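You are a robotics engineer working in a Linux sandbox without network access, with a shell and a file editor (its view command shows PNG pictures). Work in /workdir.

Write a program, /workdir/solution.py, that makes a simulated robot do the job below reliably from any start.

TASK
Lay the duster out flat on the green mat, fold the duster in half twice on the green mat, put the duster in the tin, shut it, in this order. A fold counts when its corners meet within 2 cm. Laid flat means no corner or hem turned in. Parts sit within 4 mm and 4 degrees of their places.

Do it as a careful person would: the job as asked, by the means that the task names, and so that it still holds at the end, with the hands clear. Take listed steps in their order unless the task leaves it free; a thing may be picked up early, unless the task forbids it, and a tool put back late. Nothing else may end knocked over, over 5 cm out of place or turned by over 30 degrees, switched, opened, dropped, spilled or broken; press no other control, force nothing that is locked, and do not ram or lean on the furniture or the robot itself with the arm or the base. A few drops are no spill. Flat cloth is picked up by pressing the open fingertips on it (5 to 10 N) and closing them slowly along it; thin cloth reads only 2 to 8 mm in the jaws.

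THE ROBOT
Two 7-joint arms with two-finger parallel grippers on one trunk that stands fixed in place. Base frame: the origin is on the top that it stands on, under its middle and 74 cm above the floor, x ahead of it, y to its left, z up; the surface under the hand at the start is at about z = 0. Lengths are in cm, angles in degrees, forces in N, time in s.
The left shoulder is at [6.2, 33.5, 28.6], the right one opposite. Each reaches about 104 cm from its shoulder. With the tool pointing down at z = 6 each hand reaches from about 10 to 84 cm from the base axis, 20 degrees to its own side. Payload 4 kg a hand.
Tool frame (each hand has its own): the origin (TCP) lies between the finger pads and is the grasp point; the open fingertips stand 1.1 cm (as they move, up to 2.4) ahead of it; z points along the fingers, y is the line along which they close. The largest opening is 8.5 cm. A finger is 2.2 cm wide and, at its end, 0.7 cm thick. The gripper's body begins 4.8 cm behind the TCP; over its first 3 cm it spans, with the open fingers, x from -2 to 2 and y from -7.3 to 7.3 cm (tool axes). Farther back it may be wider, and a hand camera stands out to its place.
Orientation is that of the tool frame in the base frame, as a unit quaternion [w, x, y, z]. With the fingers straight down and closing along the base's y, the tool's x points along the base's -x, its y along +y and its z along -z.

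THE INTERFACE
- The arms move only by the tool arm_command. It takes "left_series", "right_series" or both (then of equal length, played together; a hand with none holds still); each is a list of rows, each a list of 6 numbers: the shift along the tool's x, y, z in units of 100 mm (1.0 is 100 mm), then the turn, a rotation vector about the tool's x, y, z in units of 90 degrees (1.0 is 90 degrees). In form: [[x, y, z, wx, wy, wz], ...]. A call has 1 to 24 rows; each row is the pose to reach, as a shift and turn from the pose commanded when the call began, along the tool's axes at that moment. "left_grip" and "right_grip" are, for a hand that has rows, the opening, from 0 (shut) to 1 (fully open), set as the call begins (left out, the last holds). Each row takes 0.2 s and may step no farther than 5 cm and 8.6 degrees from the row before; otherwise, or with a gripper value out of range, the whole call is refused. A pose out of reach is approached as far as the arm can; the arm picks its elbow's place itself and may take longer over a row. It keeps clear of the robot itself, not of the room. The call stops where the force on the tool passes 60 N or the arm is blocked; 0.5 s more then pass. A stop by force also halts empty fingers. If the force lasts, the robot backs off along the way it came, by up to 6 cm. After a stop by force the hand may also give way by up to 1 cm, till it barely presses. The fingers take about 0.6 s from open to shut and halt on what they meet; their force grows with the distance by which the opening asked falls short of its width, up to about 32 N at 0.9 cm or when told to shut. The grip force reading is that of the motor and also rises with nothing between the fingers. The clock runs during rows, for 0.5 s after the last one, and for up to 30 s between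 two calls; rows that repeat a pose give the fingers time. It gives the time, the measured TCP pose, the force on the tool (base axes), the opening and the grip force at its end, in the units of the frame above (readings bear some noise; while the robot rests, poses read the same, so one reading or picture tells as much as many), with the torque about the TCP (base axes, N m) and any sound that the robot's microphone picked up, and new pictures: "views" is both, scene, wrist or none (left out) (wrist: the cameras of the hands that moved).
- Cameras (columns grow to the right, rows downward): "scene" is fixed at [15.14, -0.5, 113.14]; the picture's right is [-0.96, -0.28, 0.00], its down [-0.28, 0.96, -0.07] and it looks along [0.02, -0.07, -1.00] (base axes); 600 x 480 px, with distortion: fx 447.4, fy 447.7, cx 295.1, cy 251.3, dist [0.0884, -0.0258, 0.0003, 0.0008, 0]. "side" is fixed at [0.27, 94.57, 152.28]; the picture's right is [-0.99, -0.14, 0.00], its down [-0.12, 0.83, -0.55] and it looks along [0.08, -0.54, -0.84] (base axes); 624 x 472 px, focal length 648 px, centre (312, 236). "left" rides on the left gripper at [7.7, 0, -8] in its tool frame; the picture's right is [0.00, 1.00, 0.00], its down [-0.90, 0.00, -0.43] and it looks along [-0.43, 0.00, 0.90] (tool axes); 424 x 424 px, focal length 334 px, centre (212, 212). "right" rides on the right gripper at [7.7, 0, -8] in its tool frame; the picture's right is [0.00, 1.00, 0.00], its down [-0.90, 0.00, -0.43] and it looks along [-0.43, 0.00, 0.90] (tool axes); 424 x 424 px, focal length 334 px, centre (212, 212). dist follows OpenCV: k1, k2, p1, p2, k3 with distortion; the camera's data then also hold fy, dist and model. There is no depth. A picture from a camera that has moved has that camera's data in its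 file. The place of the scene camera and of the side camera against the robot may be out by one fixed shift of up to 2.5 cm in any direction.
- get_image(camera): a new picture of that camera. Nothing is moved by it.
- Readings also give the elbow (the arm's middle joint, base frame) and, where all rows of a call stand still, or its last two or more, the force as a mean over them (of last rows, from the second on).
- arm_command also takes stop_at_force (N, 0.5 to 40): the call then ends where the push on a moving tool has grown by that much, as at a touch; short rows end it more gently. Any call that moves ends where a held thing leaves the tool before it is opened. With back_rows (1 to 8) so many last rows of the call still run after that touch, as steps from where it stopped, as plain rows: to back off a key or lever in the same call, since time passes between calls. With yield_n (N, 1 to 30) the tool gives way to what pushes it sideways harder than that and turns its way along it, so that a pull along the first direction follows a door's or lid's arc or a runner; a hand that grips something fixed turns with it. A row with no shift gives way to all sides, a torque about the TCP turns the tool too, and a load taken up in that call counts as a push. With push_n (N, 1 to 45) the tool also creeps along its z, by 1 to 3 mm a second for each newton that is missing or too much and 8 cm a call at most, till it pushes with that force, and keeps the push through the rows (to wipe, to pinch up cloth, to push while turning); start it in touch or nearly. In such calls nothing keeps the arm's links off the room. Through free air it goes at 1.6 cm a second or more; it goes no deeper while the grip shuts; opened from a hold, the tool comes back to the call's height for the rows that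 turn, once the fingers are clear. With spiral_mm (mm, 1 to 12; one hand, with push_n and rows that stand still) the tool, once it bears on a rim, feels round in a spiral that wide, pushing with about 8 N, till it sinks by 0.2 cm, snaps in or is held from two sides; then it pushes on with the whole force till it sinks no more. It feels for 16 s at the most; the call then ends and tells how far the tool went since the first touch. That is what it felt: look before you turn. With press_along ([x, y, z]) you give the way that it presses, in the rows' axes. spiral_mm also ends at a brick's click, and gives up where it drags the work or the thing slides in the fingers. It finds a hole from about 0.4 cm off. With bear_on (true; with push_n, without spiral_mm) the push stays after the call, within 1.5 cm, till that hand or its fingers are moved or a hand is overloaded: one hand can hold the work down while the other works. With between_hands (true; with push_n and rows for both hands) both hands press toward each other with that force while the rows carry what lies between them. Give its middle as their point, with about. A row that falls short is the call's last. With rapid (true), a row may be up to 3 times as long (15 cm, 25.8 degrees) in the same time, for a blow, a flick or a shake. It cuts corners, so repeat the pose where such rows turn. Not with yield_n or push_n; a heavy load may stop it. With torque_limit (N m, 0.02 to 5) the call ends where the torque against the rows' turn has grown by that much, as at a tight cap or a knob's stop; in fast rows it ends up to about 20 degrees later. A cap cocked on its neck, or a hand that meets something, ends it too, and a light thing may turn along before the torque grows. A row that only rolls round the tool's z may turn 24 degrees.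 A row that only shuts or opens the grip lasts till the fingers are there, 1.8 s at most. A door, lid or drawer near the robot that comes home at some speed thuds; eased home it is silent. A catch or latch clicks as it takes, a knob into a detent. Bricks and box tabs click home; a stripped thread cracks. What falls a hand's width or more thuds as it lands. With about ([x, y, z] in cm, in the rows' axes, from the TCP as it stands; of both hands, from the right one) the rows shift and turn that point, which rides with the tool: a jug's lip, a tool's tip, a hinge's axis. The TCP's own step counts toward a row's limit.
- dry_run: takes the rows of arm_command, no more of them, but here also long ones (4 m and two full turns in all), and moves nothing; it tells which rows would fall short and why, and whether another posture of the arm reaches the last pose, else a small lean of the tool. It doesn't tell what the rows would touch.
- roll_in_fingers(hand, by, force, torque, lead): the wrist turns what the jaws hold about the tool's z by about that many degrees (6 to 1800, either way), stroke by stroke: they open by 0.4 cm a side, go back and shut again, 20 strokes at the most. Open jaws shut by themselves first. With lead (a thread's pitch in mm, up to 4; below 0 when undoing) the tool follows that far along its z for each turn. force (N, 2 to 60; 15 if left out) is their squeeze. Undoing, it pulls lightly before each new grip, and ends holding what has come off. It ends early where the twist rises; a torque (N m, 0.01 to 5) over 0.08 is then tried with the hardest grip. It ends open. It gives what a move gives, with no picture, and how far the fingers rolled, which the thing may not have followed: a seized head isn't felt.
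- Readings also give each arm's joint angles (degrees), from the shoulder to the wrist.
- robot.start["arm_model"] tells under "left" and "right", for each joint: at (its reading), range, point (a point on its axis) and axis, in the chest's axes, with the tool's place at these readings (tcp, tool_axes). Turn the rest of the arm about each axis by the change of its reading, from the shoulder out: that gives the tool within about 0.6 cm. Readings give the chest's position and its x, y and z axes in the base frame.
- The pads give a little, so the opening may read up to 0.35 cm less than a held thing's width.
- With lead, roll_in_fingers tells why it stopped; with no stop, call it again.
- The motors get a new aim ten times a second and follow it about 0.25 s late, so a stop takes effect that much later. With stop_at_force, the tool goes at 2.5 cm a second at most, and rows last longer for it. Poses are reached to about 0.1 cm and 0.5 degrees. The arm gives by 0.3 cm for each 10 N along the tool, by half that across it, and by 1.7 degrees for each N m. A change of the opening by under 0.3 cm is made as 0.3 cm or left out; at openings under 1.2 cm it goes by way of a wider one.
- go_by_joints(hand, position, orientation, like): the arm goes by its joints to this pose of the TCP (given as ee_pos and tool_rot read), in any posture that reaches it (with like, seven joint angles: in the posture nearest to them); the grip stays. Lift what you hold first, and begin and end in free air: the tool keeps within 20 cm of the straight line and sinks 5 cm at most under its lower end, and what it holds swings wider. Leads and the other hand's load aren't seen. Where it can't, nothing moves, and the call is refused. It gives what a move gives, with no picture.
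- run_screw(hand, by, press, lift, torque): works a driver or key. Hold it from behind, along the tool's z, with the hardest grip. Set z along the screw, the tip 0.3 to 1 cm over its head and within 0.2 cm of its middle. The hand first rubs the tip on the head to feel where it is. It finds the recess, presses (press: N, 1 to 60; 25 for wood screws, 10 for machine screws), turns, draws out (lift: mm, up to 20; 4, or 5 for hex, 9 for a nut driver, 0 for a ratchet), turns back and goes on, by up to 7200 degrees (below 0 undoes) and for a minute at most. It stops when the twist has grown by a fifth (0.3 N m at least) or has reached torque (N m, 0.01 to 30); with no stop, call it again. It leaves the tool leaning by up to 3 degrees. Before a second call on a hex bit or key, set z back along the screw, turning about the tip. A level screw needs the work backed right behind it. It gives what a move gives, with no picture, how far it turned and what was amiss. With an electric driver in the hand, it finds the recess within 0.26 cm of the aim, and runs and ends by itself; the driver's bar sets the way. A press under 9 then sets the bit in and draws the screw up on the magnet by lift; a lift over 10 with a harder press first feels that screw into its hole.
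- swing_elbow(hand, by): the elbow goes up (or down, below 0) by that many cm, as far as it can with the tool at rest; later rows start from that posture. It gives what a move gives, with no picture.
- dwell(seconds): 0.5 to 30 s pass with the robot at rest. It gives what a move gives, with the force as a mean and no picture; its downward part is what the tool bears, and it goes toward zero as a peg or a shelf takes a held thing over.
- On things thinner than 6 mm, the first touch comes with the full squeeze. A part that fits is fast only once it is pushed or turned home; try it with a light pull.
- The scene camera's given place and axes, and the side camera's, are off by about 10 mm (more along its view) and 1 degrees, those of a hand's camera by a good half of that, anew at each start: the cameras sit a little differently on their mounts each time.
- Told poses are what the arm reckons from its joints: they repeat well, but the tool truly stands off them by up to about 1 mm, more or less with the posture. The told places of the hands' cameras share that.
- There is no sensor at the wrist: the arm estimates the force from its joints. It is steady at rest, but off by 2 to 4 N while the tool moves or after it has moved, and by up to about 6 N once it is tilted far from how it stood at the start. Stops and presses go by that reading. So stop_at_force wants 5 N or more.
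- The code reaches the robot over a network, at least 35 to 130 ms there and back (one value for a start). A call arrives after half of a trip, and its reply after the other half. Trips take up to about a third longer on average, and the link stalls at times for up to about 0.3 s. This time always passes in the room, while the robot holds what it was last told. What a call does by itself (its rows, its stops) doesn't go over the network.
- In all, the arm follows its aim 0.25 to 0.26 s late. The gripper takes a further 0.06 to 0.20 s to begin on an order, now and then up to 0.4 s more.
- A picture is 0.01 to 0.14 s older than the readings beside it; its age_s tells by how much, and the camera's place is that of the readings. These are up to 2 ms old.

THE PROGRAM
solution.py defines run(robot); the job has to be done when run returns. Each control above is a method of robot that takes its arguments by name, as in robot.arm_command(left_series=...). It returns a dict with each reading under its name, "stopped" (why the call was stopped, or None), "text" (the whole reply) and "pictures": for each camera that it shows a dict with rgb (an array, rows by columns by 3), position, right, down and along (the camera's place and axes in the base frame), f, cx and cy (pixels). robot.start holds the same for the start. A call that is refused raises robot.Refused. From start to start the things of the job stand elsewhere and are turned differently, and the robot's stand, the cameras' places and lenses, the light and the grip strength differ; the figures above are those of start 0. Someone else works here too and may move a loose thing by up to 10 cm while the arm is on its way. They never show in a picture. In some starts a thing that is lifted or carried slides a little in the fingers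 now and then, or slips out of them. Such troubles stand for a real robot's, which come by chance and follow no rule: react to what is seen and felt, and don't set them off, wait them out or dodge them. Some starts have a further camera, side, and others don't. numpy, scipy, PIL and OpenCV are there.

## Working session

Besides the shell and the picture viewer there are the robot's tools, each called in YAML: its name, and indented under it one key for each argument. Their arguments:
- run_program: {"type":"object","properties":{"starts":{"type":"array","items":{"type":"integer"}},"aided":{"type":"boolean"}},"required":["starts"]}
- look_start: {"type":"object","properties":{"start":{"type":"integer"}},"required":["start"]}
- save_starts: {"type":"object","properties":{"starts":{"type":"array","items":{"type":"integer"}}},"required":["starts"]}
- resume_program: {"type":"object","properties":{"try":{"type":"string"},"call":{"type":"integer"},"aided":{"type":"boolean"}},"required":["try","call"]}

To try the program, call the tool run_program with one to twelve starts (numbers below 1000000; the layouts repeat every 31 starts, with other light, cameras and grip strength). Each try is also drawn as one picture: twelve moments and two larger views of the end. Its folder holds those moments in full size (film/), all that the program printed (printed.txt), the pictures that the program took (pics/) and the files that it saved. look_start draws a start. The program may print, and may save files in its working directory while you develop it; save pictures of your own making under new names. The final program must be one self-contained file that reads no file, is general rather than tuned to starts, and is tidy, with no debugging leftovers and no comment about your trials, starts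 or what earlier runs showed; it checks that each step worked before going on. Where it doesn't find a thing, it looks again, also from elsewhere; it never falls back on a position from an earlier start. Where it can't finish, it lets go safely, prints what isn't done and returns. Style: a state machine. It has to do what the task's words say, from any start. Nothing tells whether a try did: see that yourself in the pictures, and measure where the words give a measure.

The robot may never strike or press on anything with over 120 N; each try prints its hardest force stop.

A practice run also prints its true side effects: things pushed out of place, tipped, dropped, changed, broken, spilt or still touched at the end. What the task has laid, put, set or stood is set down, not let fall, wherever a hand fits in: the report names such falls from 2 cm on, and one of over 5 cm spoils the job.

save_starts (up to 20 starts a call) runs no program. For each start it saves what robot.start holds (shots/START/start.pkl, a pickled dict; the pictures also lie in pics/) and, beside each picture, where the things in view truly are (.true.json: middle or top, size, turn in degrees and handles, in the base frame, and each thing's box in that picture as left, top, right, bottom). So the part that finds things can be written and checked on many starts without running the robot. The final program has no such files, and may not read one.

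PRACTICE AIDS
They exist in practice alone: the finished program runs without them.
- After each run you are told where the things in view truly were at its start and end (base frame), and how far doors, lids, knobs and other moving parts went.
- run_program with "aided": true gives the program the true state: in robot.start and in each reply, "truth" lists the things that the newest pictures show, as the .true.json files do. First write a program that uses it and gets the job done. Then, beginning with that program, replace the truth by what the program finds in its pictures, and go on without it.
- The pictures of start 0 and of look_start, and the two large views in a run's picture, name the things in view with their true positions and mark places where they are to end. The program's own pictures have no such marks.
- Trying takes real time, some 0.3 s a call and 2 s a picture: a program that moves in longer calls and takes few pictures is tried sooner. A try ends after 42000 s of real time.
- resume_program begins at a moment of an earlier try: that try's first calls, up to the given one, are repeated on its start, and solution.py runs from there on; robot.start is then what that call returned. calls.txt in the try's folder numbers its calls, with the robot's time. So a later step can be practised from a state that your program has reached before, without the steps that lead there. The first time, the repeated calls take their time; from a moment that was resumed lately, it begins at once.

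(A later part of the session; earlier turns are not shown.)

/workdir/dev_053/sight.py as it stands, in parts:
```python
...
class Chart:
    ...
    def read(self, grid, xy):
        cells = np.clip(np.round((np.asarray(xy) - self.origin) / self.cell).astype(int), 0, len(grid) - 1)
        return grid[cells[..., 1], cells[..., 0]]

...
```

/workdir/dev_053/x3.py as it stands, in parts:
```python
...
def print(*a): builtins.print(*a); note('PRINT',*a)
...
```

View /workdir/runs/053_start1097/film.png

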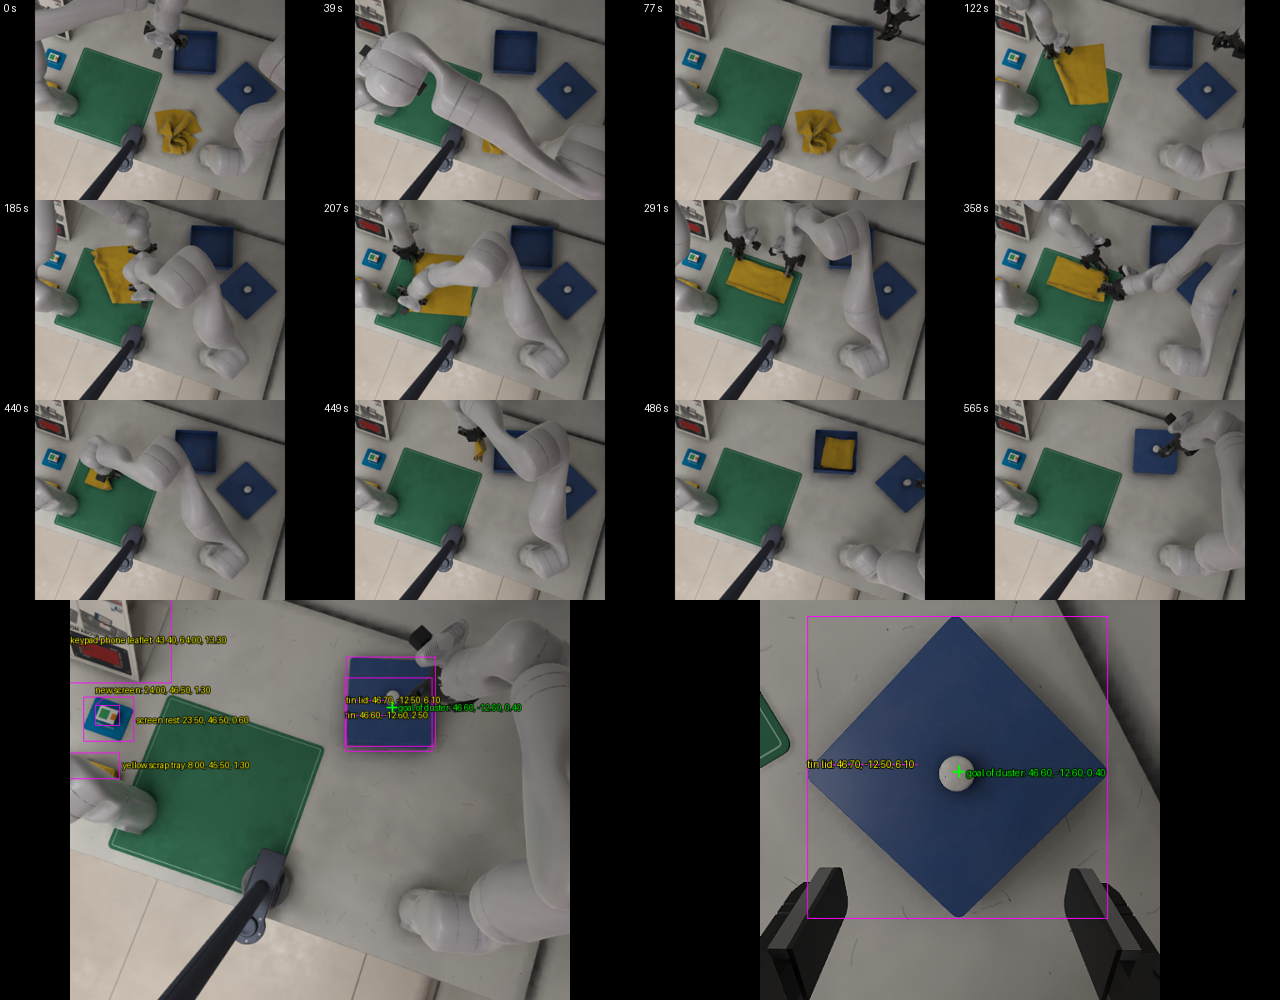

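```bash
cd /workdir; A=20,14,26 python3 st.py 230 7 053_start1102:88-290 053_start1107:88-240 && echo ok
```

```text
ok
```

View /workdir/m.png

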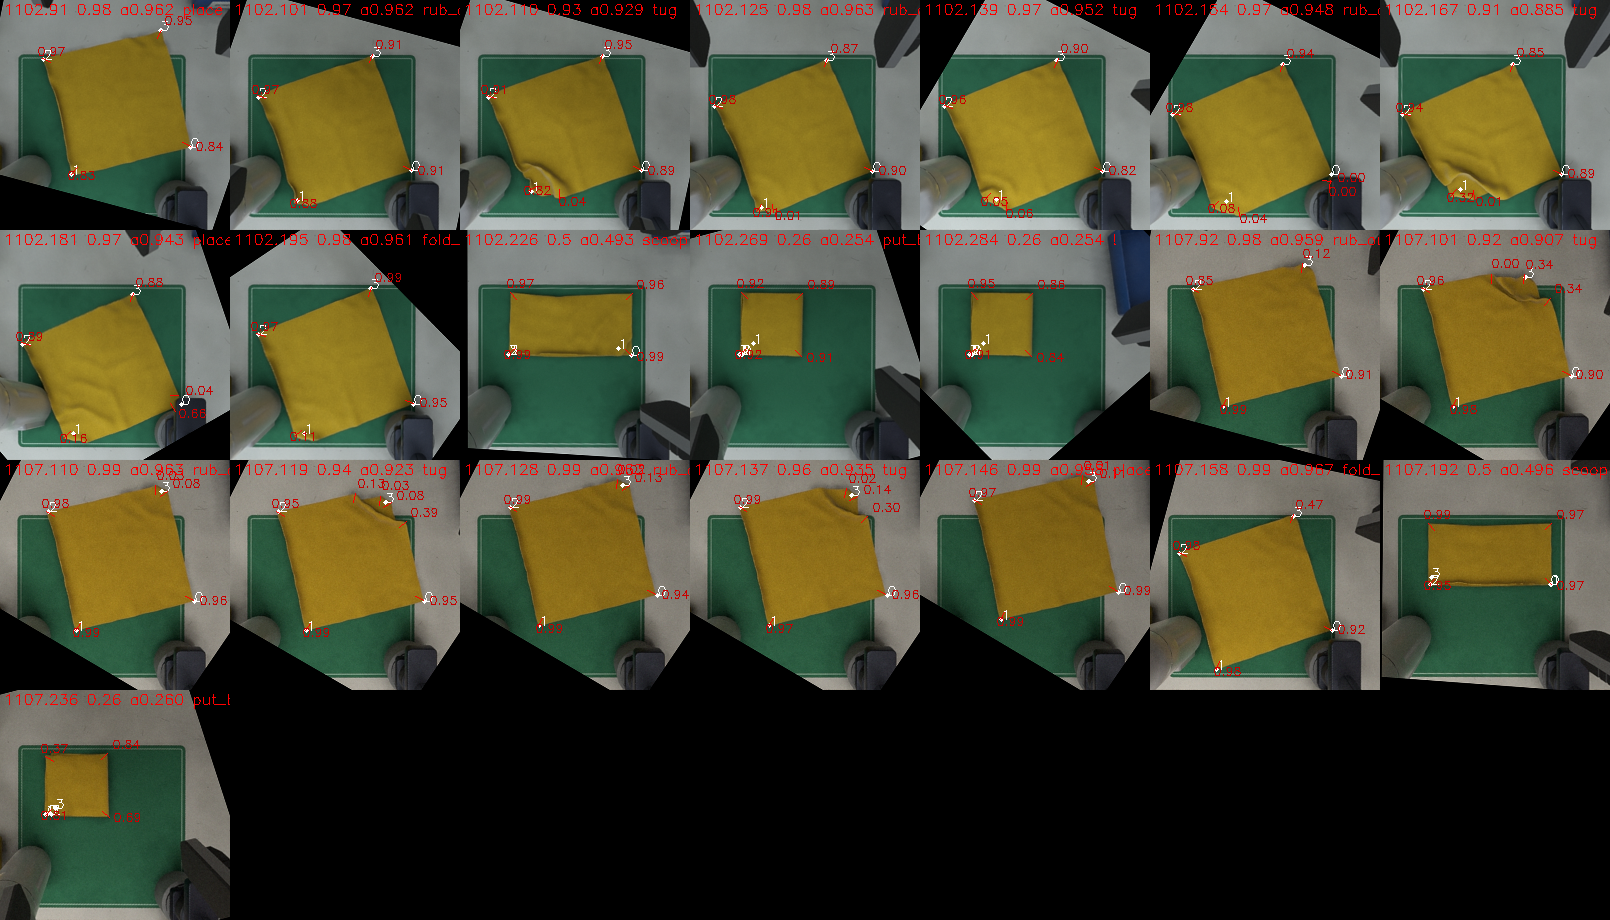

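```bash
cd /workdir; cat > t70.py <<'E'
# every rub_out: tip before, and the same corner at the next look
import glob,re,ast,numpy as np,sys
for d in sorted(glob.glob('runs/04[5-9]_start*')+glob.glob('runs/05[0-9]_start*')):
    try: L=open(d+'/log.txt').read().split('\n')
    except: continue
    out=[];T=None
    def truth(T,p):
        if T is None: return ''
        k=np.linalg.norm(T[:,:2]-p,axis=1).argmin(); o=T[(k+2)%4]; a,b=T[(k+1)%4],T[(k+3)%4]
        return 'd%.1f z%.1f'%(39.1-np.linalg.norm(T[k,:2]-o[:2]),T[k,2])
    pend=None
    for l in L:
        if l.startswith('    T'): T=np.array(ast.literal_eval(l[6:l.index(' top')]))
        m=re.match(r'>> rub_out \[\. Tip\((\[.*?\]) (\S+) q(\S+)\) (\[.*?\]) ?(\w*)',l)
        if m:
            p,c=np.array(eval(m[1])),np.array(eval(m[4])); pend=p
            out.append('[q%s s%.1f %s %s'%(m[3],np.linalg.norm(p-c),m[5][:1],truth(T,p)))
        if l.startswith('== flaws') and pend is not None:
            tips=re.findall(r'Tip\((\[.*?\]) \S+ q(\S+?)\)',l); P=np.array([eval(t[0]) for t in tips]); k=np.linalg.norm(P-pend,axis=1).argmin()
            out[-1]+=' -> q%s diag%.1f %s]'%(tips[k][1],39.1-np.linalg.norm(P[k]-P[(k+2)%4]),truth(T,P[k])); pend=None
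    if out: print(d[5:8],d[14:],*out)
E
python3 t70.py | cut -c1-330
```

```text
049 372 [q0.01 s2.6 F d2.8 z1.6 -> q0.50 diag0.6 d1.3 z1.4] [q0.50 s0.9 T d1.3 z1.4 -> q0.72 diag0.2 d1.1 z1.5]
049 378 [q0.55 s1.7 F d1.3 z0.1 -> q0.65 diag0.1 d0.5 z0.1]
049 382 [q0.08 s1.4 F d2.0 z0.3 -> q0.12 diag1.1 d1.6 z0.3] [q0.12 s0.9 T d1.6 z0.3 -> q0.73 diag0.2 d0.2 z0.3]
049 392 [q0.85 s2.2 F d3.4 z0.3 -> q0.55 diag0.3 d0.5 z0.4]
050 406 [q0.28 s2.8 F d4.2 z0.3 -> q0.93 diag0.2 d0.2 z0.3] [q0.76 s2.4 F d2.3 z0.3 -> q0.80 diag-0.1 d0.3 z0.3]
050 410 [q0.41 s1.7 F d1.7 z0.3 -> q0.00 diag0.0 d0.1 z0.3]
050 411 [q0.65 s2.3 F d0.8 z2.2 -> q1.00 diag1.6 d1.5 z1.2] [q1.00 s2.2 T d1.5 z1.2 -> q0.00 diag5.9 d6.5 z0.3] [q0.08 s1.8 F d0.8 z0.1 -> q0.00 diag-0.4 d0.6 z0.4] [q0.36 s1.4 F d2.0 z1.7 -> q1.01 diag0.2 d0.4 z1.2]
050 412 [q0.43 s1.6 F d1.1 z0.1 -> q0.81 diag-0.1 d0.2 z0.1] [q0.47 s1.5 T d1.3 z0.3 -> q0.00 diag0.4 d0.5 z0.3]
050 417 [q0.99 s1.8 F d1.9 z0.6 -> q0.91 diag0.3 d0.3 z0.7]
051 437 [q0.44 s0.8 F d1.1 z0.2 -> q0.68 diag-0.2 d0.1 z0.1] [q0.61 s2.2 F d2.3 z0.3 -> q0.96 diag0.9 d1.5 z0.3] [q0.98 s1.9 T d3.4 z0.3 -> q0.83 diag0.7 d1.5 z0.6]
051 439 [q0.05 s1.6 F d11.2 z1.1 -> q0.71 diag0.2 d9.0 z0.9]
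051 442 [q0.38 s2.4 F d3.3 z2.4 -> q0.86 diag0.8 d1.4 z1.8]
051 443 [q0.61 s2.0 F d1.1 z0.2 -> q0.93 diag-0.3 d-0.1 z0.1] [q0.94 s1.6 T d1.2 z0.3
051 447 [q0.25 s2.7 F d5.1 z2.0 -> q0.19 diag1.6 d3.0 z1.4] [q0.19 s1.5 T d3.0 z1.4 -> q0.42 diag1.6 d3.5 z1.0] [q0.42 s1.9 F d3.5 z1.0 -> q0.52 diag1.5 d3.3 z1.2]
051 452 [q0.51 s2.3 F d4.7 z1.7
051 462 [q0.78 s2.3 F d2.0 z0.4 -> q0.00 diag-0.3 d-0.1 z0.3]
052 1023 [q0.18 s1.4 F  -> q0.56 diag-0.1 ]
052 1028 [q0.49 s0.9 F  -> q0.68 diag-0.2 ]
052 1032 [q0.53 s2.0 F  -> q0.73 diag0.2 ] [q0.45 s1.0 F  -> q0.12 diag0.8 ] [q0.12 s1.0 T  -> q0.13 diag1.0 ] [q0.13 s1.1 F  -> q0.10 diag1.0 ]
052 1038 [q0.50 s2.8 F  -> q0.57 diag2.2 ] [q0.57 s2.0 T  -> q0.37 diag2.0 ] [q0.37 s2.1 F  -> q0.58 diag2.1 ] [q1.01 s2.5 F  -> q0.92 diag2.7 ] [q0.93 s2.1 F  -> q0.92 diag1.0 ]
052 1042 [q0.81 s1.5 F  -> q0.84 diag-0.5 ]
052 1047 [q0.53 s1.0 F  -> q0.96 diag-0.3 ]
053 1088 [q0.48 s1.4 F d1.0 z0.2 -> q0.87 diag-0.1 d0.0 z0.1]
053 1098 [q0.79 s2.1 F d1.2 z0.3 -> q0.90 diag0.0 d-0.0 z0.3]
053 1102 [q0.90 s1.7 F d2.5 z0.3 -> q0.92 diag1.0 d2.8 z0.4] [q0.92 s1.7 T d2.8 z0.4 -> q0.00 diag2.9 d5.7 z0.7] [q0.00 s2.8 F d5.7 z0.7 -> q0.00 diag3.1 d5.0 z0.4]
053 1107 [q0.14 s2.3 F d2.2 z0.1 -> q0.10 diag1.4 d2.3 z0.1] [q0.10 s1.6 T d2.3 z0.1 -> q0.15 diag1.3 d2.2 z0.1] [q0.15 s1.6 F d2.2 z0.1 -> q0.11 diag1.4 d2.2 z0.1]
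053 1108 [q0.96 s1.7 F d2.4 z0.2 -> q0.90 diag0.7 d0.7 z0.1] [q0.00 s1.6 T d2.0 z0.3
```

```bash
cd /workdir; sed -i "s/out.append('\[q%s s%.1f %s %s'%(m\[3\],/out.append('[%s q%s s%.1f %s %s'%(m[1].replace(' ','')+('' if -2.5<p[0]<32.5 and -1<p[1]<35 else 'OFF'),m[3],/" t70.py; python3 t70.py | sed -e 's/ z[0-9.]*//g' | cut -c1-400; grep -n "rub_out" -A22 runs/053_start1107/log.txt | grep -v "margin\|^[0-9]*-    B" | sed -n 20,44p | cut -c1-200
```

```text
049 372 [[36.9,4.0]OFF q0.01 s2.6 F d2.8 -> q0.50 diag0.6 d1.3] [[39.1,2.5]OFF q0.50 s0.9 T d1.3 -> q0.72 diag0.2 d1.1]
049 378 [[38.8,4.3]OFF q0.55 s1.7 F d1.3 -> q0.65 diag0.1 d0.5]
049 382 [[7.2,23.4] q0.08 s1.4 F d2.0 -> q0.12 diag1.1 d1.6] [[5.5,23.2] q0.12 s0.9 T d1.6 -> q0.73 diag0.2 d0.2]
049 392 [[11.5,19.7] q0.85 s2.2 F d3.4 -> q0.55 diag0.3 d0.5]
050 406 [[5.9,24.0] q0.28 s2.8 F d4.2 -> q0.93 diag0.2 d0.2] [[9.4,0.2] q0.76 s2.4 F d2.3 -> q0.80 diag-0.1 d0.3]
050 410 [[9.3,-0.7] q0.41 s1.7 F d1.7 -> q0.00 diag0.0 d0.1]
050 411 [[30.5,33.4] q0.65 s2.3 F d0.8 -> q1.00 diag1.6 d1.5] [[31.0,34.2] q1.00 s2.2 T d1.5 -> q0.00 diag5.9 d6.5] [[38.6,4.5]OFF q0.08 s1.8 F d0.8 -> q0.00 diag-0.4 d0.6] [[34.3,29.1]OFF q0.36 s1.4 F d2.0 -> q1.01 diag0.2 d0.4]
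050 412 [[14.9,-3.1]OFF q0.43 s1.6 F d1.1 -> q0.81 diag-0.1 d0.2] [[8.4,-1.2]OFF q0.47 s1.5 T d1.3 -> q0.00 diag0.4 d0.5]
050 417 [[7.4,16.6] q0.99 s1.8 F d1.9 -> q0.91 diag0.3 d0.3]
051 437 [[11.9,-1.8]OFF q0.44 s0.8 F d1.1 -> q0.68 diag-0.2 d0.1] [[32.5,30.6]OFF q0.61 s2.2 F d2.3 -> q0.96 diag0.9 d1.5] [[25.6,34.0] q0.98 s1.9 T d3.4 -> q0.83 diag0.7 d1.5]
051 439 [[23.9,3.6] q0.05 s1.6 F d11.2 -> q0.71 diag0.2 d9.0]
051 442 [[7.3,18.8] q0.38 s2.4 F d3.3 -> q0.86 diag0.8 d1.4]
051 443 [[14.0,-2.9]OFF q0.61 s2.0 F d1.1 -> q0.93 diag-0.3 d-0.1] [[7.8,-1.7]OFF q0.94 s1.6 T d1.2
051 447 [[31.2,24.6] q0.25 s2.7 F d5.1 -> q0.19 diag1.6 d3.0] [[31.8,25.9] q0.19 s1.5 T d3.0 -> q0.42 diag1.6 d3.5] [[32.2,26.2] q0.42 s1.9 F d3.5 -> q0.52 diag1.5 d3.3]
051 452 [[38.5,0.1]OFF q0.51 s2.3 F d4.7
051 462 [[9.5,-1.3]OFF q0.78 s2.3 F d2.0 -> q0.00 diag-0.3 d-0.1]
052 1023 [[38.0,3.1]OFF q0.18 s1.4 F  -> q0.56 diag-0.1 ]
052 1028 [[13.0,-2.6]OFF q0.49 s0.9 F  -> q0.68 diag-0.2 ]
052 1032 [[12.0,-1.7]OFF q0.53 s2.0 F  -> q0.73 diag0.2 ] [[36.2,2.5]OFF q0.45 s1.0 F  -> q0.12 diag0.8 ] [[36.4,1.6]OFF q0.12 s1.0 T  -> q0.13 diag1.0 ] [[37.0,0.8]OFF q0.13 s1.1 F  -> q0.10 diag1.0 ]
052 1038 [[8.6,24.5] q0.50 s2.8 F  -> q0.57 diag2.2 ] [[5.9,24.0] q0.57 s2.0 T  -> q0.37 diag2.0 ] [[5.0,24.1] q0.37 s2.1 F  -> q0.58 diag2.1 ] [[39.7,1.0]OFF q1.01 s2.5 F  -> q0.92 diag2.7 ] [[37.7,26.3]OFF q0.93 s2.1 F  -> q0.92 diag1.0 ]
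052 1042 [[25.9,33.3] q0.81 s1.5 F  -> q0.84 diag-0.5 ]
052 1047 [[13.8,-2.3]OFF q0.53 s1.0 F  -> q0.96 diag-0.3 ]
053 1088 [[13.0,-2.7]OFF q0.48 s1.4 F d1.0 -> q0.87 diag-0.1 d0.0]
053 1098 [[9.1,24.1] q0.79 s2.1 F d1.2 -> q0.90 diag0.0 d-0.0]
053 1102 [[-0.1,25.4] q0.90 s1.7 F d2.5 -> q0.92 diag1.0 d2.8] [[-1.9,24.9] q0.92 s1.7 T d2.8 -> q0.00 diag2.9 d5.7] [[-1.9,23.6] q0.00 s2.8 F d5.7 -> q0.00 diag3.1 d5.0]
053 1107 [[38.0,5.0]OFF q0.14 s2.3 F d2.2 -> q0.10 diag1.4 d2.3] [[39.3,2.8]OFF q0.10 s1.6 T d2.3 -> q0.15 diag1.3 d2.2] [[40.6,2.5]OFF q0.15 s1.6 F d2.2 -> q0.11 diag1.4 d2.2]
053 1108 [[9.1,-2.3]OFF q0.96 s1.7 F d2.4 -> q0.90 diag0.7 d0.7] [[6.4,-1.4]OFF q0.00 s1.6 T d2.0
--
392:>> rub_out [. Tip([39.3, 2.8] 508 q0.10) [40.8, 2.3] True]
393->> tug [. Tip([39.3, 2.8] 508 q0.10) [-2.7, 1.7]]
395-111 arm_ t=246.3 real=707 {'right_grip': 0.07058823529411765}  
396-    r [42.91, 0.79, 13.66] F [-1.1, 0.9, 0.4] w 0.68 0.0 q [32, 37, -18, 90, 16, 55, 93] e [28, -20, 62]
397-112 arm_ t=247.1 real=708 {'views': 'wrist'}  
398-    r [42.88, 0.8, 13.67] F [-1.1, 0.6, 0.5] w 0.68 0.2 q [32, 37, -18, 90, 16, 55, 93] e [28, -20, 62]
399-    T [[13.9, -4.1, 0.3], [7.4, 22.6, 0.8], [34.2, 29.0, 1.0], [38.9, 3.5, 0.1]] top 1.5 open 0.99 
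402-== hover [. right [38.6, 3.3, 0.3, 148.4, -1.7, 1.0] 0.60] -> Outline(a0.073 open0.54 [Tip([39.0, 1.9] 129 q0.09) Tip([40.2, 4.5] 176 q0.03)])
403-== differs [] -> False
404-113 arm_ t=248.9 real=712 {'right_grip': 0.07058823529411765}  
405-    r [38.44, 3.29, 3.55] F [-0.1, 0.8, 0.5] w 0.68 0.1 q [41, 45, -14, 98, 19, 40, 83] e [29, -14, 59]
406-114 arm_ t=250.4 real=719 {'stop_at_force': 5} stopped in row 5 (right hand): the force on the tool changed by as much as was asked; the commanded pose now l 
407-    r [38.54, 3.31, 2.61] F [-1.1, 1.5, 1.5] w 0.68 0.0 q [41, 46, -13, 98, 19, 38, 83] e [29, -14, 58]
408-115 arm_ t=251.4 real=725 {'push_n': 5.5}  
409-    r [38.55, 3.32, 2.59] F [-0.7, -0.4, 4.7] M [-0.14, -0.08, 0.06] w 0.65 0.2 q [41, 46, -13, 98, 19, 38, 82] e [29, -14, 58]
410-116 arm_ t=252.8 real=733 {'push_n': 5.5}  
411-    r [35.83, 4.96, 2.6] F [1.0, -1.1, 4.9] M [0.0, -0.17, -0.12] w 0.65 0.1 q [45, 45, -13, 99, 19, 38, 79] e [27, -12, 58]
412-117 arm_ t=254.0 real=739 {}  
413-    r [35.77, 4.93, 12.4] F [0.4, 0.2, -0.1] w 0.68 0.1 q [42, 36, -17, 95, 16, 52, 82] e [25, -17, 63]
--
455:>> rub_out [. Tip([40.6, 2.5] 509 q0.15) [42.1, 2.0] False]
456->> tug [. Tip([40.6, 2.5] 509 q0.15) [-2.7, 1.6]]
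458-129 arm_ t=275.5 real=801 {'right_grip': 0.07058823529411765}  
459-    r [42.52, 1.57, 13.63] F [-0.5, 0.5, 0.7] w 0.54 0.1 q [32, 37, -20, 90, 17, 55, 92] e [28, -20, 62]
```

```bash
cd /workdir; A=6,24,11 python3 st.py 380 4 053_start1102:88-140; grep "^    T" runs/053_start1102/log.txt | awk '!s[$0]++' | sed -n 8,20p | cut -c1-130; grep "== flaws" runs/053_start1107/log.txt | tail -2 | cut -c1-220;  grep "== flaws" runs/053_start1102/log.txt | cut -c1-220
```

```text
    T [[13.7, -4.7, 0.1], [7.7, 21.9, 0.3], [32.6, 24.9, 3.6], [40.0, 2.7, 0.1]] top 3.6 open 0.95 
    T [[12.5, -3.1, 0.3], [6.4, 23.7, 0.3], [32.4, 30.3, 0.4], [39.0, 3.6, 0.1]] top 1.4 open 0.99 
    T [[12.5, -3.1, 0.3], [6.4, 23.7, 0.3], [32.4, 30.2, 0.9], [39.0, 3.6, 0.1]] top 1.5 open 0.98 
    T [[7.3, -1.1, 0.3], [0.7, 24.7, 0.3], [24.0, 33.6, 0.9], [33.2, 7.8, 0.3]] top 2.2 open 0.97 
    T [[7.3, -1.1, 0.3], [2.7, 23.8, 0.3], [24.0, 33.6, 0.9], [33.2, 7.8, 0.3]] top 2.4 open 0.93 
    T [[7.1, -1.3, 0.3], [-0.9, 23.8, 0.4], [21.8, 34.3, 1.0], [32.3, 9.0, 0.3]] top 1.6 open 0.98 
    T [[7.1, -1.3, 0.3], [0.8, 22.7, 1.0], [21.8, 34.3, 1.0], [32.3, 9.0, 0.3]] top 1.9 open 0.97 
    T [[6.4, -1.1, 0.3], [0.5, 22.7, 0.7], [20.0, 34.9, 0.9], [31.3, 9.9, 0.3]] top 1.6 open 0.97 
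    T [[6.4, -1.1, 0.3], [3.0, 21.8, 0.5], [20.0, 34.9, 0.9], [31.3, 9.9, 0.3]] top 2.9 open 0.91 
    T [[6.4, -1.1, 0.3], [-0.1, 23.3, 0.4], [20.0, 34.9, 0.9], [31.3, 9.9, 0.3]] top 1.6 open 0.97 
    T [[6.6, -1.5, 0.3], [-0.1, 23.2, 0.3], [22.4, 33.5, 0.9], [32.7, 8.1, 0.3]] top 1.6 open 0.98 
    T [[5.7, -0.5, 0.3], [0.0, 22.2, 0.3], [22.2, 33.4, 1.1], [32.2, 7.8, 0.3]] top 2.4 open 0.94 
    T [[12.0, 5.5, 2.3], [13.9, 7.0, 4.4], [28.2, 27.0, 2.9], [29.8, 25.8, 2.5]] top 16.3 open 0.12 
== flaws [[Tip([37.0, 27.8] 238 q0.95) Tip([9.8, 21.8] 328 q1.00) Tip([16.3, -4.7] 418 q1.00) Tip([41.5, 1.4] 508 q0.11)]] -> [1.43 1.14]
== flaws [[Tip([24.9, 33.4] 243 q0.99) Tip([-1.5, 25.0] 333 q1.00) Tip([7.4, -1.1] 423 q0.98) Tip([33.4, 7.5] 513 q0.58)]] -> [0.35 0.45]
== flaws [[Tip([14.1, -6.3] 236 q1.01) Tip([-1.4, -17.5] 326 q0.00) Tip([2.8, -24.6] 416 q0.00) Tip([12.7, -24.9] 506 q0.00)]] -> [23.16 3.19]
== flaws [[Tip([30.9, 31.0] 245 q0.00) Tip([17.3, 18.7] 335 q0.00) Tip([15.0, 2.6] 425 q0.92) Tip([41.6, 10.0] 515 q0.98)]] -> [13.28 3.22]
== flaws [[Tip([32.7, 30.3] 239 q0.97) Tip([6.6, 23.7] 329 q0.81) Tip([12.8, -3.1] 419 q0.85) Tip([39.0, 3.5] 509 q0.97)]] -> [0.86 0.65]
== flaws [[Tip([24.3, 33.8] 244 q0.97) Tip([-0.1, 25.4] 334 q0.90) Tip([7.5, -0.9] 424 q0.00) Tip([33.6, 7.7] 514 q0.90)]] -> [1.11 1.45]
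== flaws [[Tip([22.1, 34.4] 247 q0.95) Tip([-1.9, 24.9] 337 q0.92) Tip([7.3, -1.1] 427 q0.00) Tip([32.6, 8.8] 517 q0.98)]] -> [1.03 1.53]
== flaws [[Tip([20.3, 35.0] 248 q0.95) Tip([-1.9, 23.6] 338 q0.00) Tip([6.1, -1.5] 428 q0.00) Tip([31.6, 9.8] 518 q0.94)]] -> [2.92 2.02]
== flaws [[Tip([20.3, 35.0] 248 q0.97) Tip([-1.7, 23.5] 338 q0.00) Tip([6.5, -1.1] 428 q0.00) Tip([31.6, 9.7] 518 q0.90)]] -> [3.11 1.44]
== flaws [[Tip([22.7, 33.6] 245 q0.98) Tip([-1.0, 23.9] 335 q0.29) Tip([6.7, -1.4] 425 q0.00) Tip([32.9, 7.9] 515 q1.00)]] -> [1.73 1.29]
```

View /workdir/m.png

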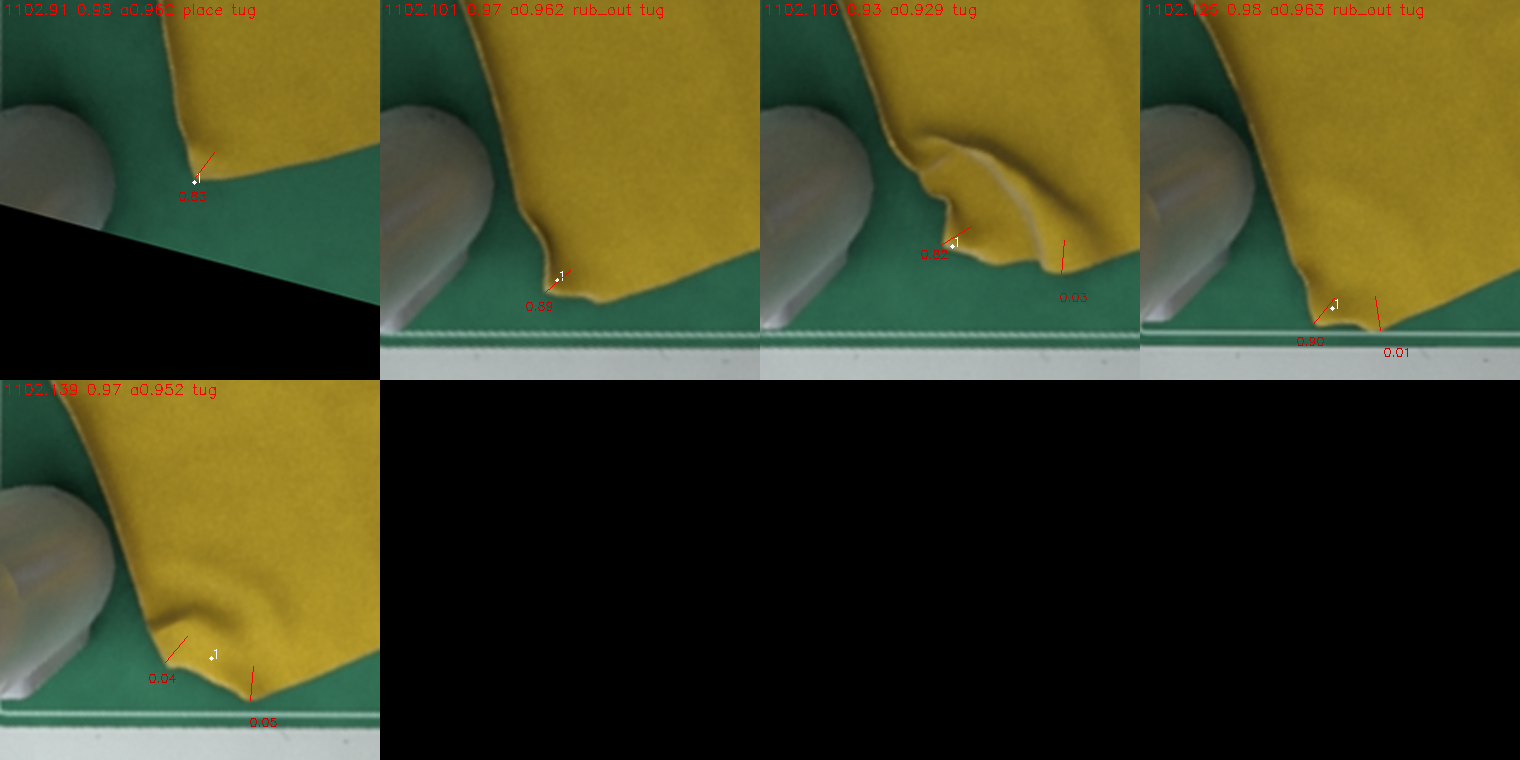

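```bash
cd /workdir; awk '/^STATE fold_twice/{n++} /^STATE unfold/{exit} n>=1' runs/053_start1103/log.txt | grep -v "margin\|^    B" | sed -e 's/ q \[.*//' | cut -c1-170 | awk 'NR<12 || NR>60' | head -90
```

```text
STATE fold_twice after call 132 t 299.1
133 arm_ t=304.4 real=1008 {}  
    l [25.37, 42.56, 22.47] F [-0.3, -1.5, -0.8] w 2.31 0.2
134 arm_ t=308.0 real=1012 {}  
    l [20.06, 62.04, 33.3] F [1.2, -2.4, 0.7] w 2.31 0.1
135 arm_ t=310.3 real=1016 {'right_grip': 1.0}  
    r [25.09, 10.06, 37.87] F [-0.1, 1.2, -0.8] w 8.52 0.1
136 arm_ t=311.1 real=1017 {'views': 'wrist'}  
    r [25.12, 10.04, 37.85] F [-0.2, 1.1, -0.4] w 8.52 0.0
    T [[17.8, 1.2, 0.3], [18.0, 1.1, 1.4], [17.6, 28.8, 1.0], [17.5, 29.0, 0.5]] top 1.7 open 0.5 
== find_duster [.] -> Outline(a0.494 open1.00 [Tip([31.6, 1.2] 136 q0.94) Tip([31.4, 28.8] -135 q0.97) Tip([17.4, 29.1] -45 q0.84) Tip([17.9, 0.8] 51 q0.96)])
    r [25.29, 3.26, 3.19] F [1.6, 0.2, -0.3] w 0.63 0.0
158 arm_ t=354.1 real=1271 {'stop_at_force': 8}  
    r [22.77, 3.36, 3.09] F [3.0, -1.7, -2.6] w 0.63 0.1
159 arm_ t=355.5 real=1283 {'right_grip': 0.15294117647058825}  
    r [22.77, 3.35, 3.08] F [2.9, -1.0, -2.0] w 1.32 0.0
160 arm_ t=356.7 real=1293 {'right_grip': 0.15294117647058825}  
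    r [25.25, 3.54, 3.35] F [1.1, 1.1, -2.7] w 1.32 0.0
161 arm_ t=357.9 real=1304 {'right_grip': 0.058823529411764705}  
    r [25.23, 3.24, 3.04] F [2.5, 2.1, -1.7] w 0.48 0.2
162 arm_ t=359.6 real=1321 {'stop_at_force': 8}  
    r [22.82, 3.18, 3.04] F [2.7, 0.4, 1.2] w 0.48 0.0
163 arm_ t=360.9 real=1334 {'right_grip': 0.15294117647058825}  
    r [22.84, 3.19, 3.04] F [2.8, 0.5, 1.0] w 1.29 0.1
164 arm_ t=362.1 real=1347 {'right_grip': 0.15294117647058825}  
    r [25.32, 3.59, 3.34] F [1.5, -0.1, -1.3] w 1.29 0.1
165 arm_ t=363.3 real=1360 {'right_grip': 0.04470588235294118}  
    r [25.25, 3.19, 2.97] F [2.4, 0.5, 0.5] w 0.39 1.1
166 arm_ t=364.9 real=1375 {'stop_at_force': 8}  
    r [22.76, 3.14, 3.0] F [1.5, -0.8, 1.8] w 0.36 0.0
167 arm_ t=366.1 real=1384 {'right_grip': 0.15294117647058825}  
    r [22.74, 3.16, 3.0] F [1.1, -0.9, 1.8] w 1.29 0.1
168 arm_ t=367.5 real=1394 {'left_grip': 0.2823529411764706}  
    l [30.91, 5.3, 4.45] F [0.6, -2.8, 2.0] w 2.43 0.1
169 arm_ t=369.2 real=1404 {}  
    l [32.72, 11.09, 14.12] F [0.0, -1.8, 1.2] w 2.43 0.0
170 arm_ t=370.4 real=1412 {'right_grip': 0.0}  
    r [22.75, 3.15, 2.99] F [1.1, -0.2, 2.2] w 0.24 43.7
171 arm_ t=372.0 real=1427 {}  
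    l [32.69, 11.13, 18.12] F [1.4, -2.7, -2.5] w 2.43 0.1
172 go_b t=376.7 real=1471 {'hand': 'left', 'position': [34.34974028283446, 36.57694483335298, 39.76627484299052]}  
    l [34.38, 36.53, 39.73] F [0.7, -2.1, 0.4] w 2.43 0.1
173 go_b t=379.5 real=1493 {'hand': 'left', 'position': [20.0, 62.0, 33.3]}  
    l [19.99, 62.0, 33.26] F [1.4, -1.5, 0.9] w 2.43 0.1
174 arm_ t=380.3 real=1500 {}  
    l [20.04, 62.0, 33.35] F [2.2, -1.8, -0.3] w 2.43 0.0
175 arm_ t=385.7 real=1551 {}  
    r [22.57, 25.14, 4.22] F [0.1, 1.7, -0.6] w 0.24 43.6
176 arm_ t=387.3 real=1565 {'right_grip': 0.39999999999999997}  
    r [22.6, 25.13, 4.27] F [0.1, 1.7, -0.6] w 3.45 0.1
177 arm_ t=391.1 real=1588 {}  
    r [22.56, 26.19, 14.13] F [-0.9, 0.8, -1.4] w 3.45 0.0
STATE check_folds after call 177 t 391.1
178 arm_ t=392.4 real=1589 {}  
    r [22.53, 26.22, 18.28] F [0.3, 1.5, -0.7] w 3.45 0.1
179 arm_ t=394.4 real=1592 {'right_grip': 1.0}  
    r [19.37, 20.64, 37.88] F [0.2, 1.2, -1.6] w 8.52 0.0
180 arm_ t=395.2 real=1593 {'views': 'wrist'}  
    r [19.37, 20.64, 37.82] F [0.1, 1.3, -1.8] w 8.52 0.1
    T [[17.5, 34.7, 2.8], [18.3, 35.8, 0.5], [17.7, 28.5, 0.8], [17.6, 28.7, 0.6]] top 2.8 open 0.31 
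== find_duster [.] -> Outline(a0.312 open1.00 [Tip([31.5, 18.9] 137 q0.79) Tip([30.8, 36.0] -131 q0.99) Tip([19.5, 36.5] -79 q0.01) Tip([17.1, 35.0] -28 q0.08) Tip([17.2,
== ruffled [R([24.24, 25.93] 91.0 [14.1, 14.3] t0.0)] -> False
== misfit [R([24.24, 25.93] 91.0 [14.1, 14.3] t0.0)] -> [0.35 3.54]
>> start_over [. unfold]
```

```bash
cd /workdir; A=22,14,24 python3 st.py 380 4 053_start1103:100-180 053_start1088:120-198
```

```text
(no output)
```

View /workdir/m.png

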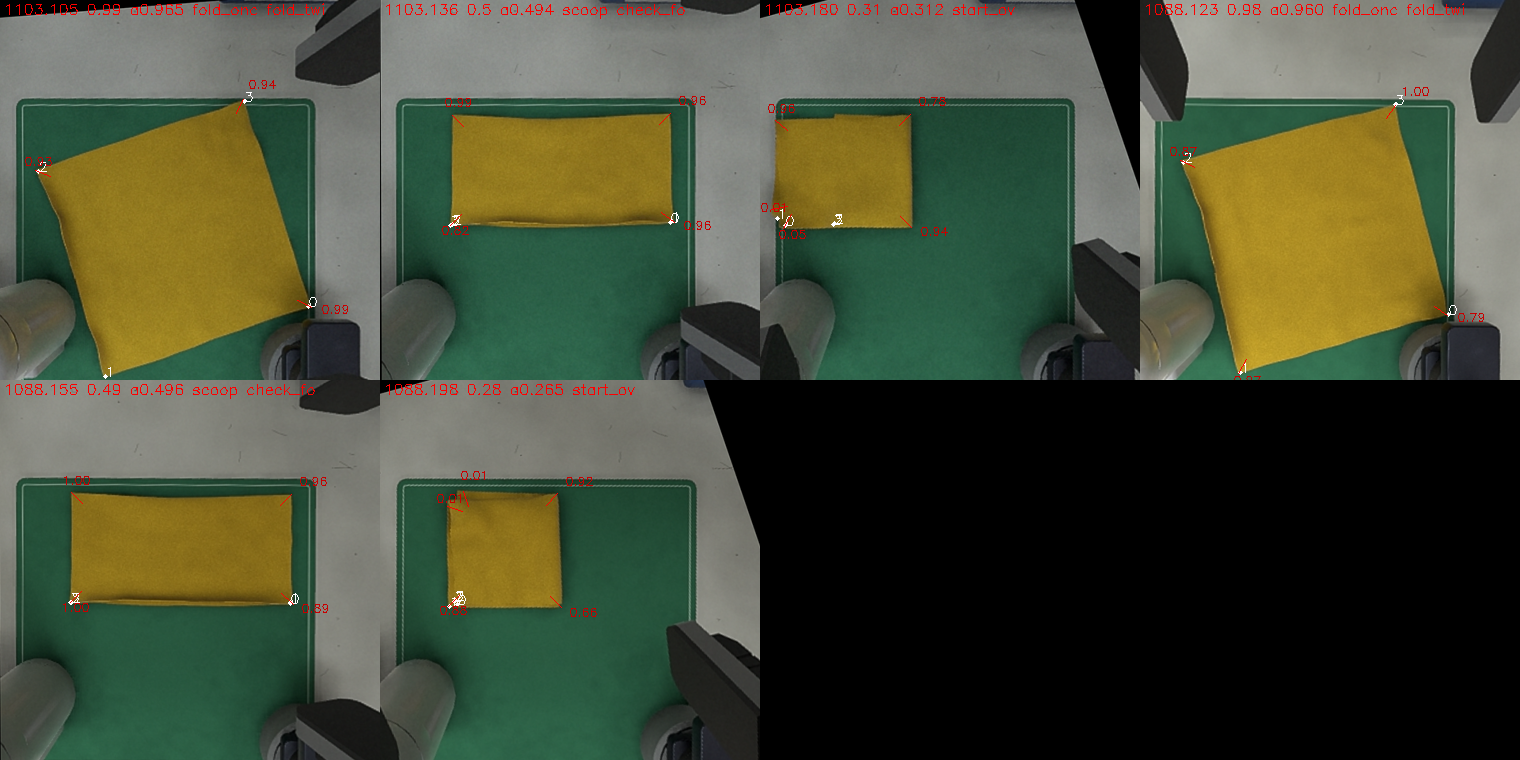

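```bash
cd /workdir; cat > t71.py <<'E'
import glob,re,ast,numpy as np
R=[]
for d in sorted(glob.glob('runs/04[6-9]_start*')+glob.glob('runs/05[0-9]_start*')):
    try: L=open(d+'/log.txt').read().split('\n')
    except: continue
    st=None;T=None
    for l in L:
        if l.startswith('STATE'): st=l.split()[1]
        if l.startswith('    T'): T=np.array(ast.literal_eval(l[6:l.index(' top')]))
        if st=='check_folds' and l.startswith('== misfit') and T is not None:
            a,b=map(float,l.split('-> [')[1].strip(' ]').split()); R.append((round(a+b,2),a,b,round(np.linalg.norm(T[:,None]-T,axis=-1).max(),1),d[5:8]+'_'+d[14:])); st=None
print(len(R))
for r in sorted(R):
    if r[0]>0.7 or r[3]>1.7: print(r)
E
python3 t71.py; cat t67.py | head -30; python3 t67.py | cut -c1-200
```

```text
72
(0.37, 0.33, 0.04, np.float64(3.8), '053_1102')
(0.52, 0.36, 0.16, np.float64(2.8), '053_1107')
(0.54, 0.38, 0.16, np.float64(2.2), '048_347')
(0.73, 0.44, 0.29, np.float64(2.6), '051_447')
(0.73, 0.48, 0.25, np.float64(2.0), '046_192')
(0.76, 0.49, 0.27, np.float64(1.2), '050_407')
(0.78, 0.54, 0.24, np.float64(1.9), '050_421')
(0.83, 0.57, 0.26, np.float64(1.0), '048_364')
(0.88, 0.54, 0.34, np.float64(0.9), '053_1092')
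(0.89, 0.66, 0.23, np.float64(1.9), '049_392')
(1.02, 0.67, 0.35, np.float64(1.9), '048_353')
(1.04, 0.65, 0.39, np.float64(1.2), '053_1088')
(1.07, 0.85, 0.22, np.float64(1.3), '047_339')
(1.1, 0.47, 0.63, np.float64(5.1), '047_337')
(1.14, 0.33, 0.81, np.float64(1.8), '046_254')
(1.22, 0.42, 0.8, np.float64(4.0), '050_411')
(1.23, 0.65, 0.58, np.float64(2.8), '047_326')
(1.34, 0.43, 0.91, np.float64(1.3), '047_319')
(1.53, 0.7, 0.83, np.float64(2.4), '047_321')
(1.6, 0.91, 0.69, np.float64(1.5), '047_334')
(1.69, 0.81, 0.88, np.float64(2.0), '047_340')
(1.74, 0.79, 0.95, np.float64(2.0), '047_338')
(1.77, 0.56, 1.21, np.float64(2.2), '047_323')
(1.87, 0.63, 1.24, np.float64(2.3), '047_335')
(1.95, 0.92, 1.03, np.float64(4.6), '048_356')
(2.24, 0.68, 1.56, np.float64(4.0), '051_462')
(2.57, 1.16, 1.41, np.float64(4.9), '048_342')
(2.64, 1.49, 1.15, np.float64(4.0), '048_350')
(3.67, 0.76, 2.91, np.float64(4.0), '049_386')
(3.78, 0.25, 3.53, np.float64(7.3), '051_437')
(3.89, 0.35, 3.54, np.float64(7.3), '053_1103')
(9.53, 0.47, 9.06, np.float64(24.6), '051_437')
import sys,glob,re,ast,numpy as np
np.set_printoptions(precision=1,suppress=True,floatmode='fixed',sign=' ',linewidth=200)
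out=[]
for d in sorted(glob.glob('runs/053_start*')):
    st=None;P=None;k=0;T0=None;Fy=[]
    try: f=open(d+'/log.txt')
    except: continue
    for l in f:
        if l.startswith('STATE'): st=l.split()[1]; P=None
        m=re.match(r'(\d+) \w+ t=',l)
        if m: push='push_n' in l
        if l.startswith('    r ['):
            p=ast.literal_eval(l[6:l.index(']')+1]); w=l.split(' w ')[1].split()[:2]
        if l.startswith('== pinch') and st in('stow','check_folds') and 'True' in l:
            m=re.match(r'== pinch \[\. right (\[.*?\]) (\S+) (\S+)',l); P=(ast.literal_eval(m[1]),m[2],m[3]); k+=1
        if l.startswith('    T'):
            T=np.array(ast.literal_eval(l[6:l.index(' top')]))
            if not P and T[:,2].max()<3: T0=T
            if P and p[2]>17 and T[:,2].min()>1.5:
                if np.linalg.norm(T0[:,None]-T0,axis=-1).max()<2.3:
                    o=np.argsort(-T0[:,2],kind='stable'); D=np.linalg.norm(T[o]-(np.array(p)-[0,0,2.2]),axis=1)
                    out.append((float(P[1]),float(P[2]),f'{d[5:8]} {d[14:]:4} k{k} o{P[1]} p{P[2]} tilt{np.hypot(*P[0][4:]):.0f} w{w[0]:5} G{w[1]:5} reach {D} spread {np.ptp(D):.1f} z {np.ptp(T[:,2]):.1f}'))
                P=None
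for o in sorted(out): print(o[2])
053 1092 k1 o6.40 p12.00 tilt5 w0.65  G23.2  reach [ 11.1  12.0  11.8  12.0] spread 0.9 z 2.0
053 1097 k1 o6.40 p12.00 tilt5 w0.59  G8.6   reach [ 10.9  11.8  11.7  12.2] spread 1.2 z 1.4
053 1114 k1 o6.40 p12.00 tilt5 w0.59  G15.0  reach [ 11.1  12.0  11.9  13.5] spread 2.5 z 4.7
053 1087 k1 o6.40 p19.00 tilt5 w0.72  G21.7  reach [ 10.8  11.2  11.9  12.1] spread 1.3 z 2.1
053 1093 k1 o6.40 p19.00 tilt5 w0.68  G14.5  reach [ 10.8  11.7  12.2  13.2] spread 2.4 z 4.2
053 1098 k1 o6.40 p19.00 tilt5 w1.05  G21.5  reach [ 11.0  11.7  11.9  12.0] spread 1.0 z 2.3
053 1113 k1 o6.40 p19.00 tilt5 w0.61  G27.6  reach [ 10.7  11.9  11.7  12.0] spread 1.3 z 2.4
```

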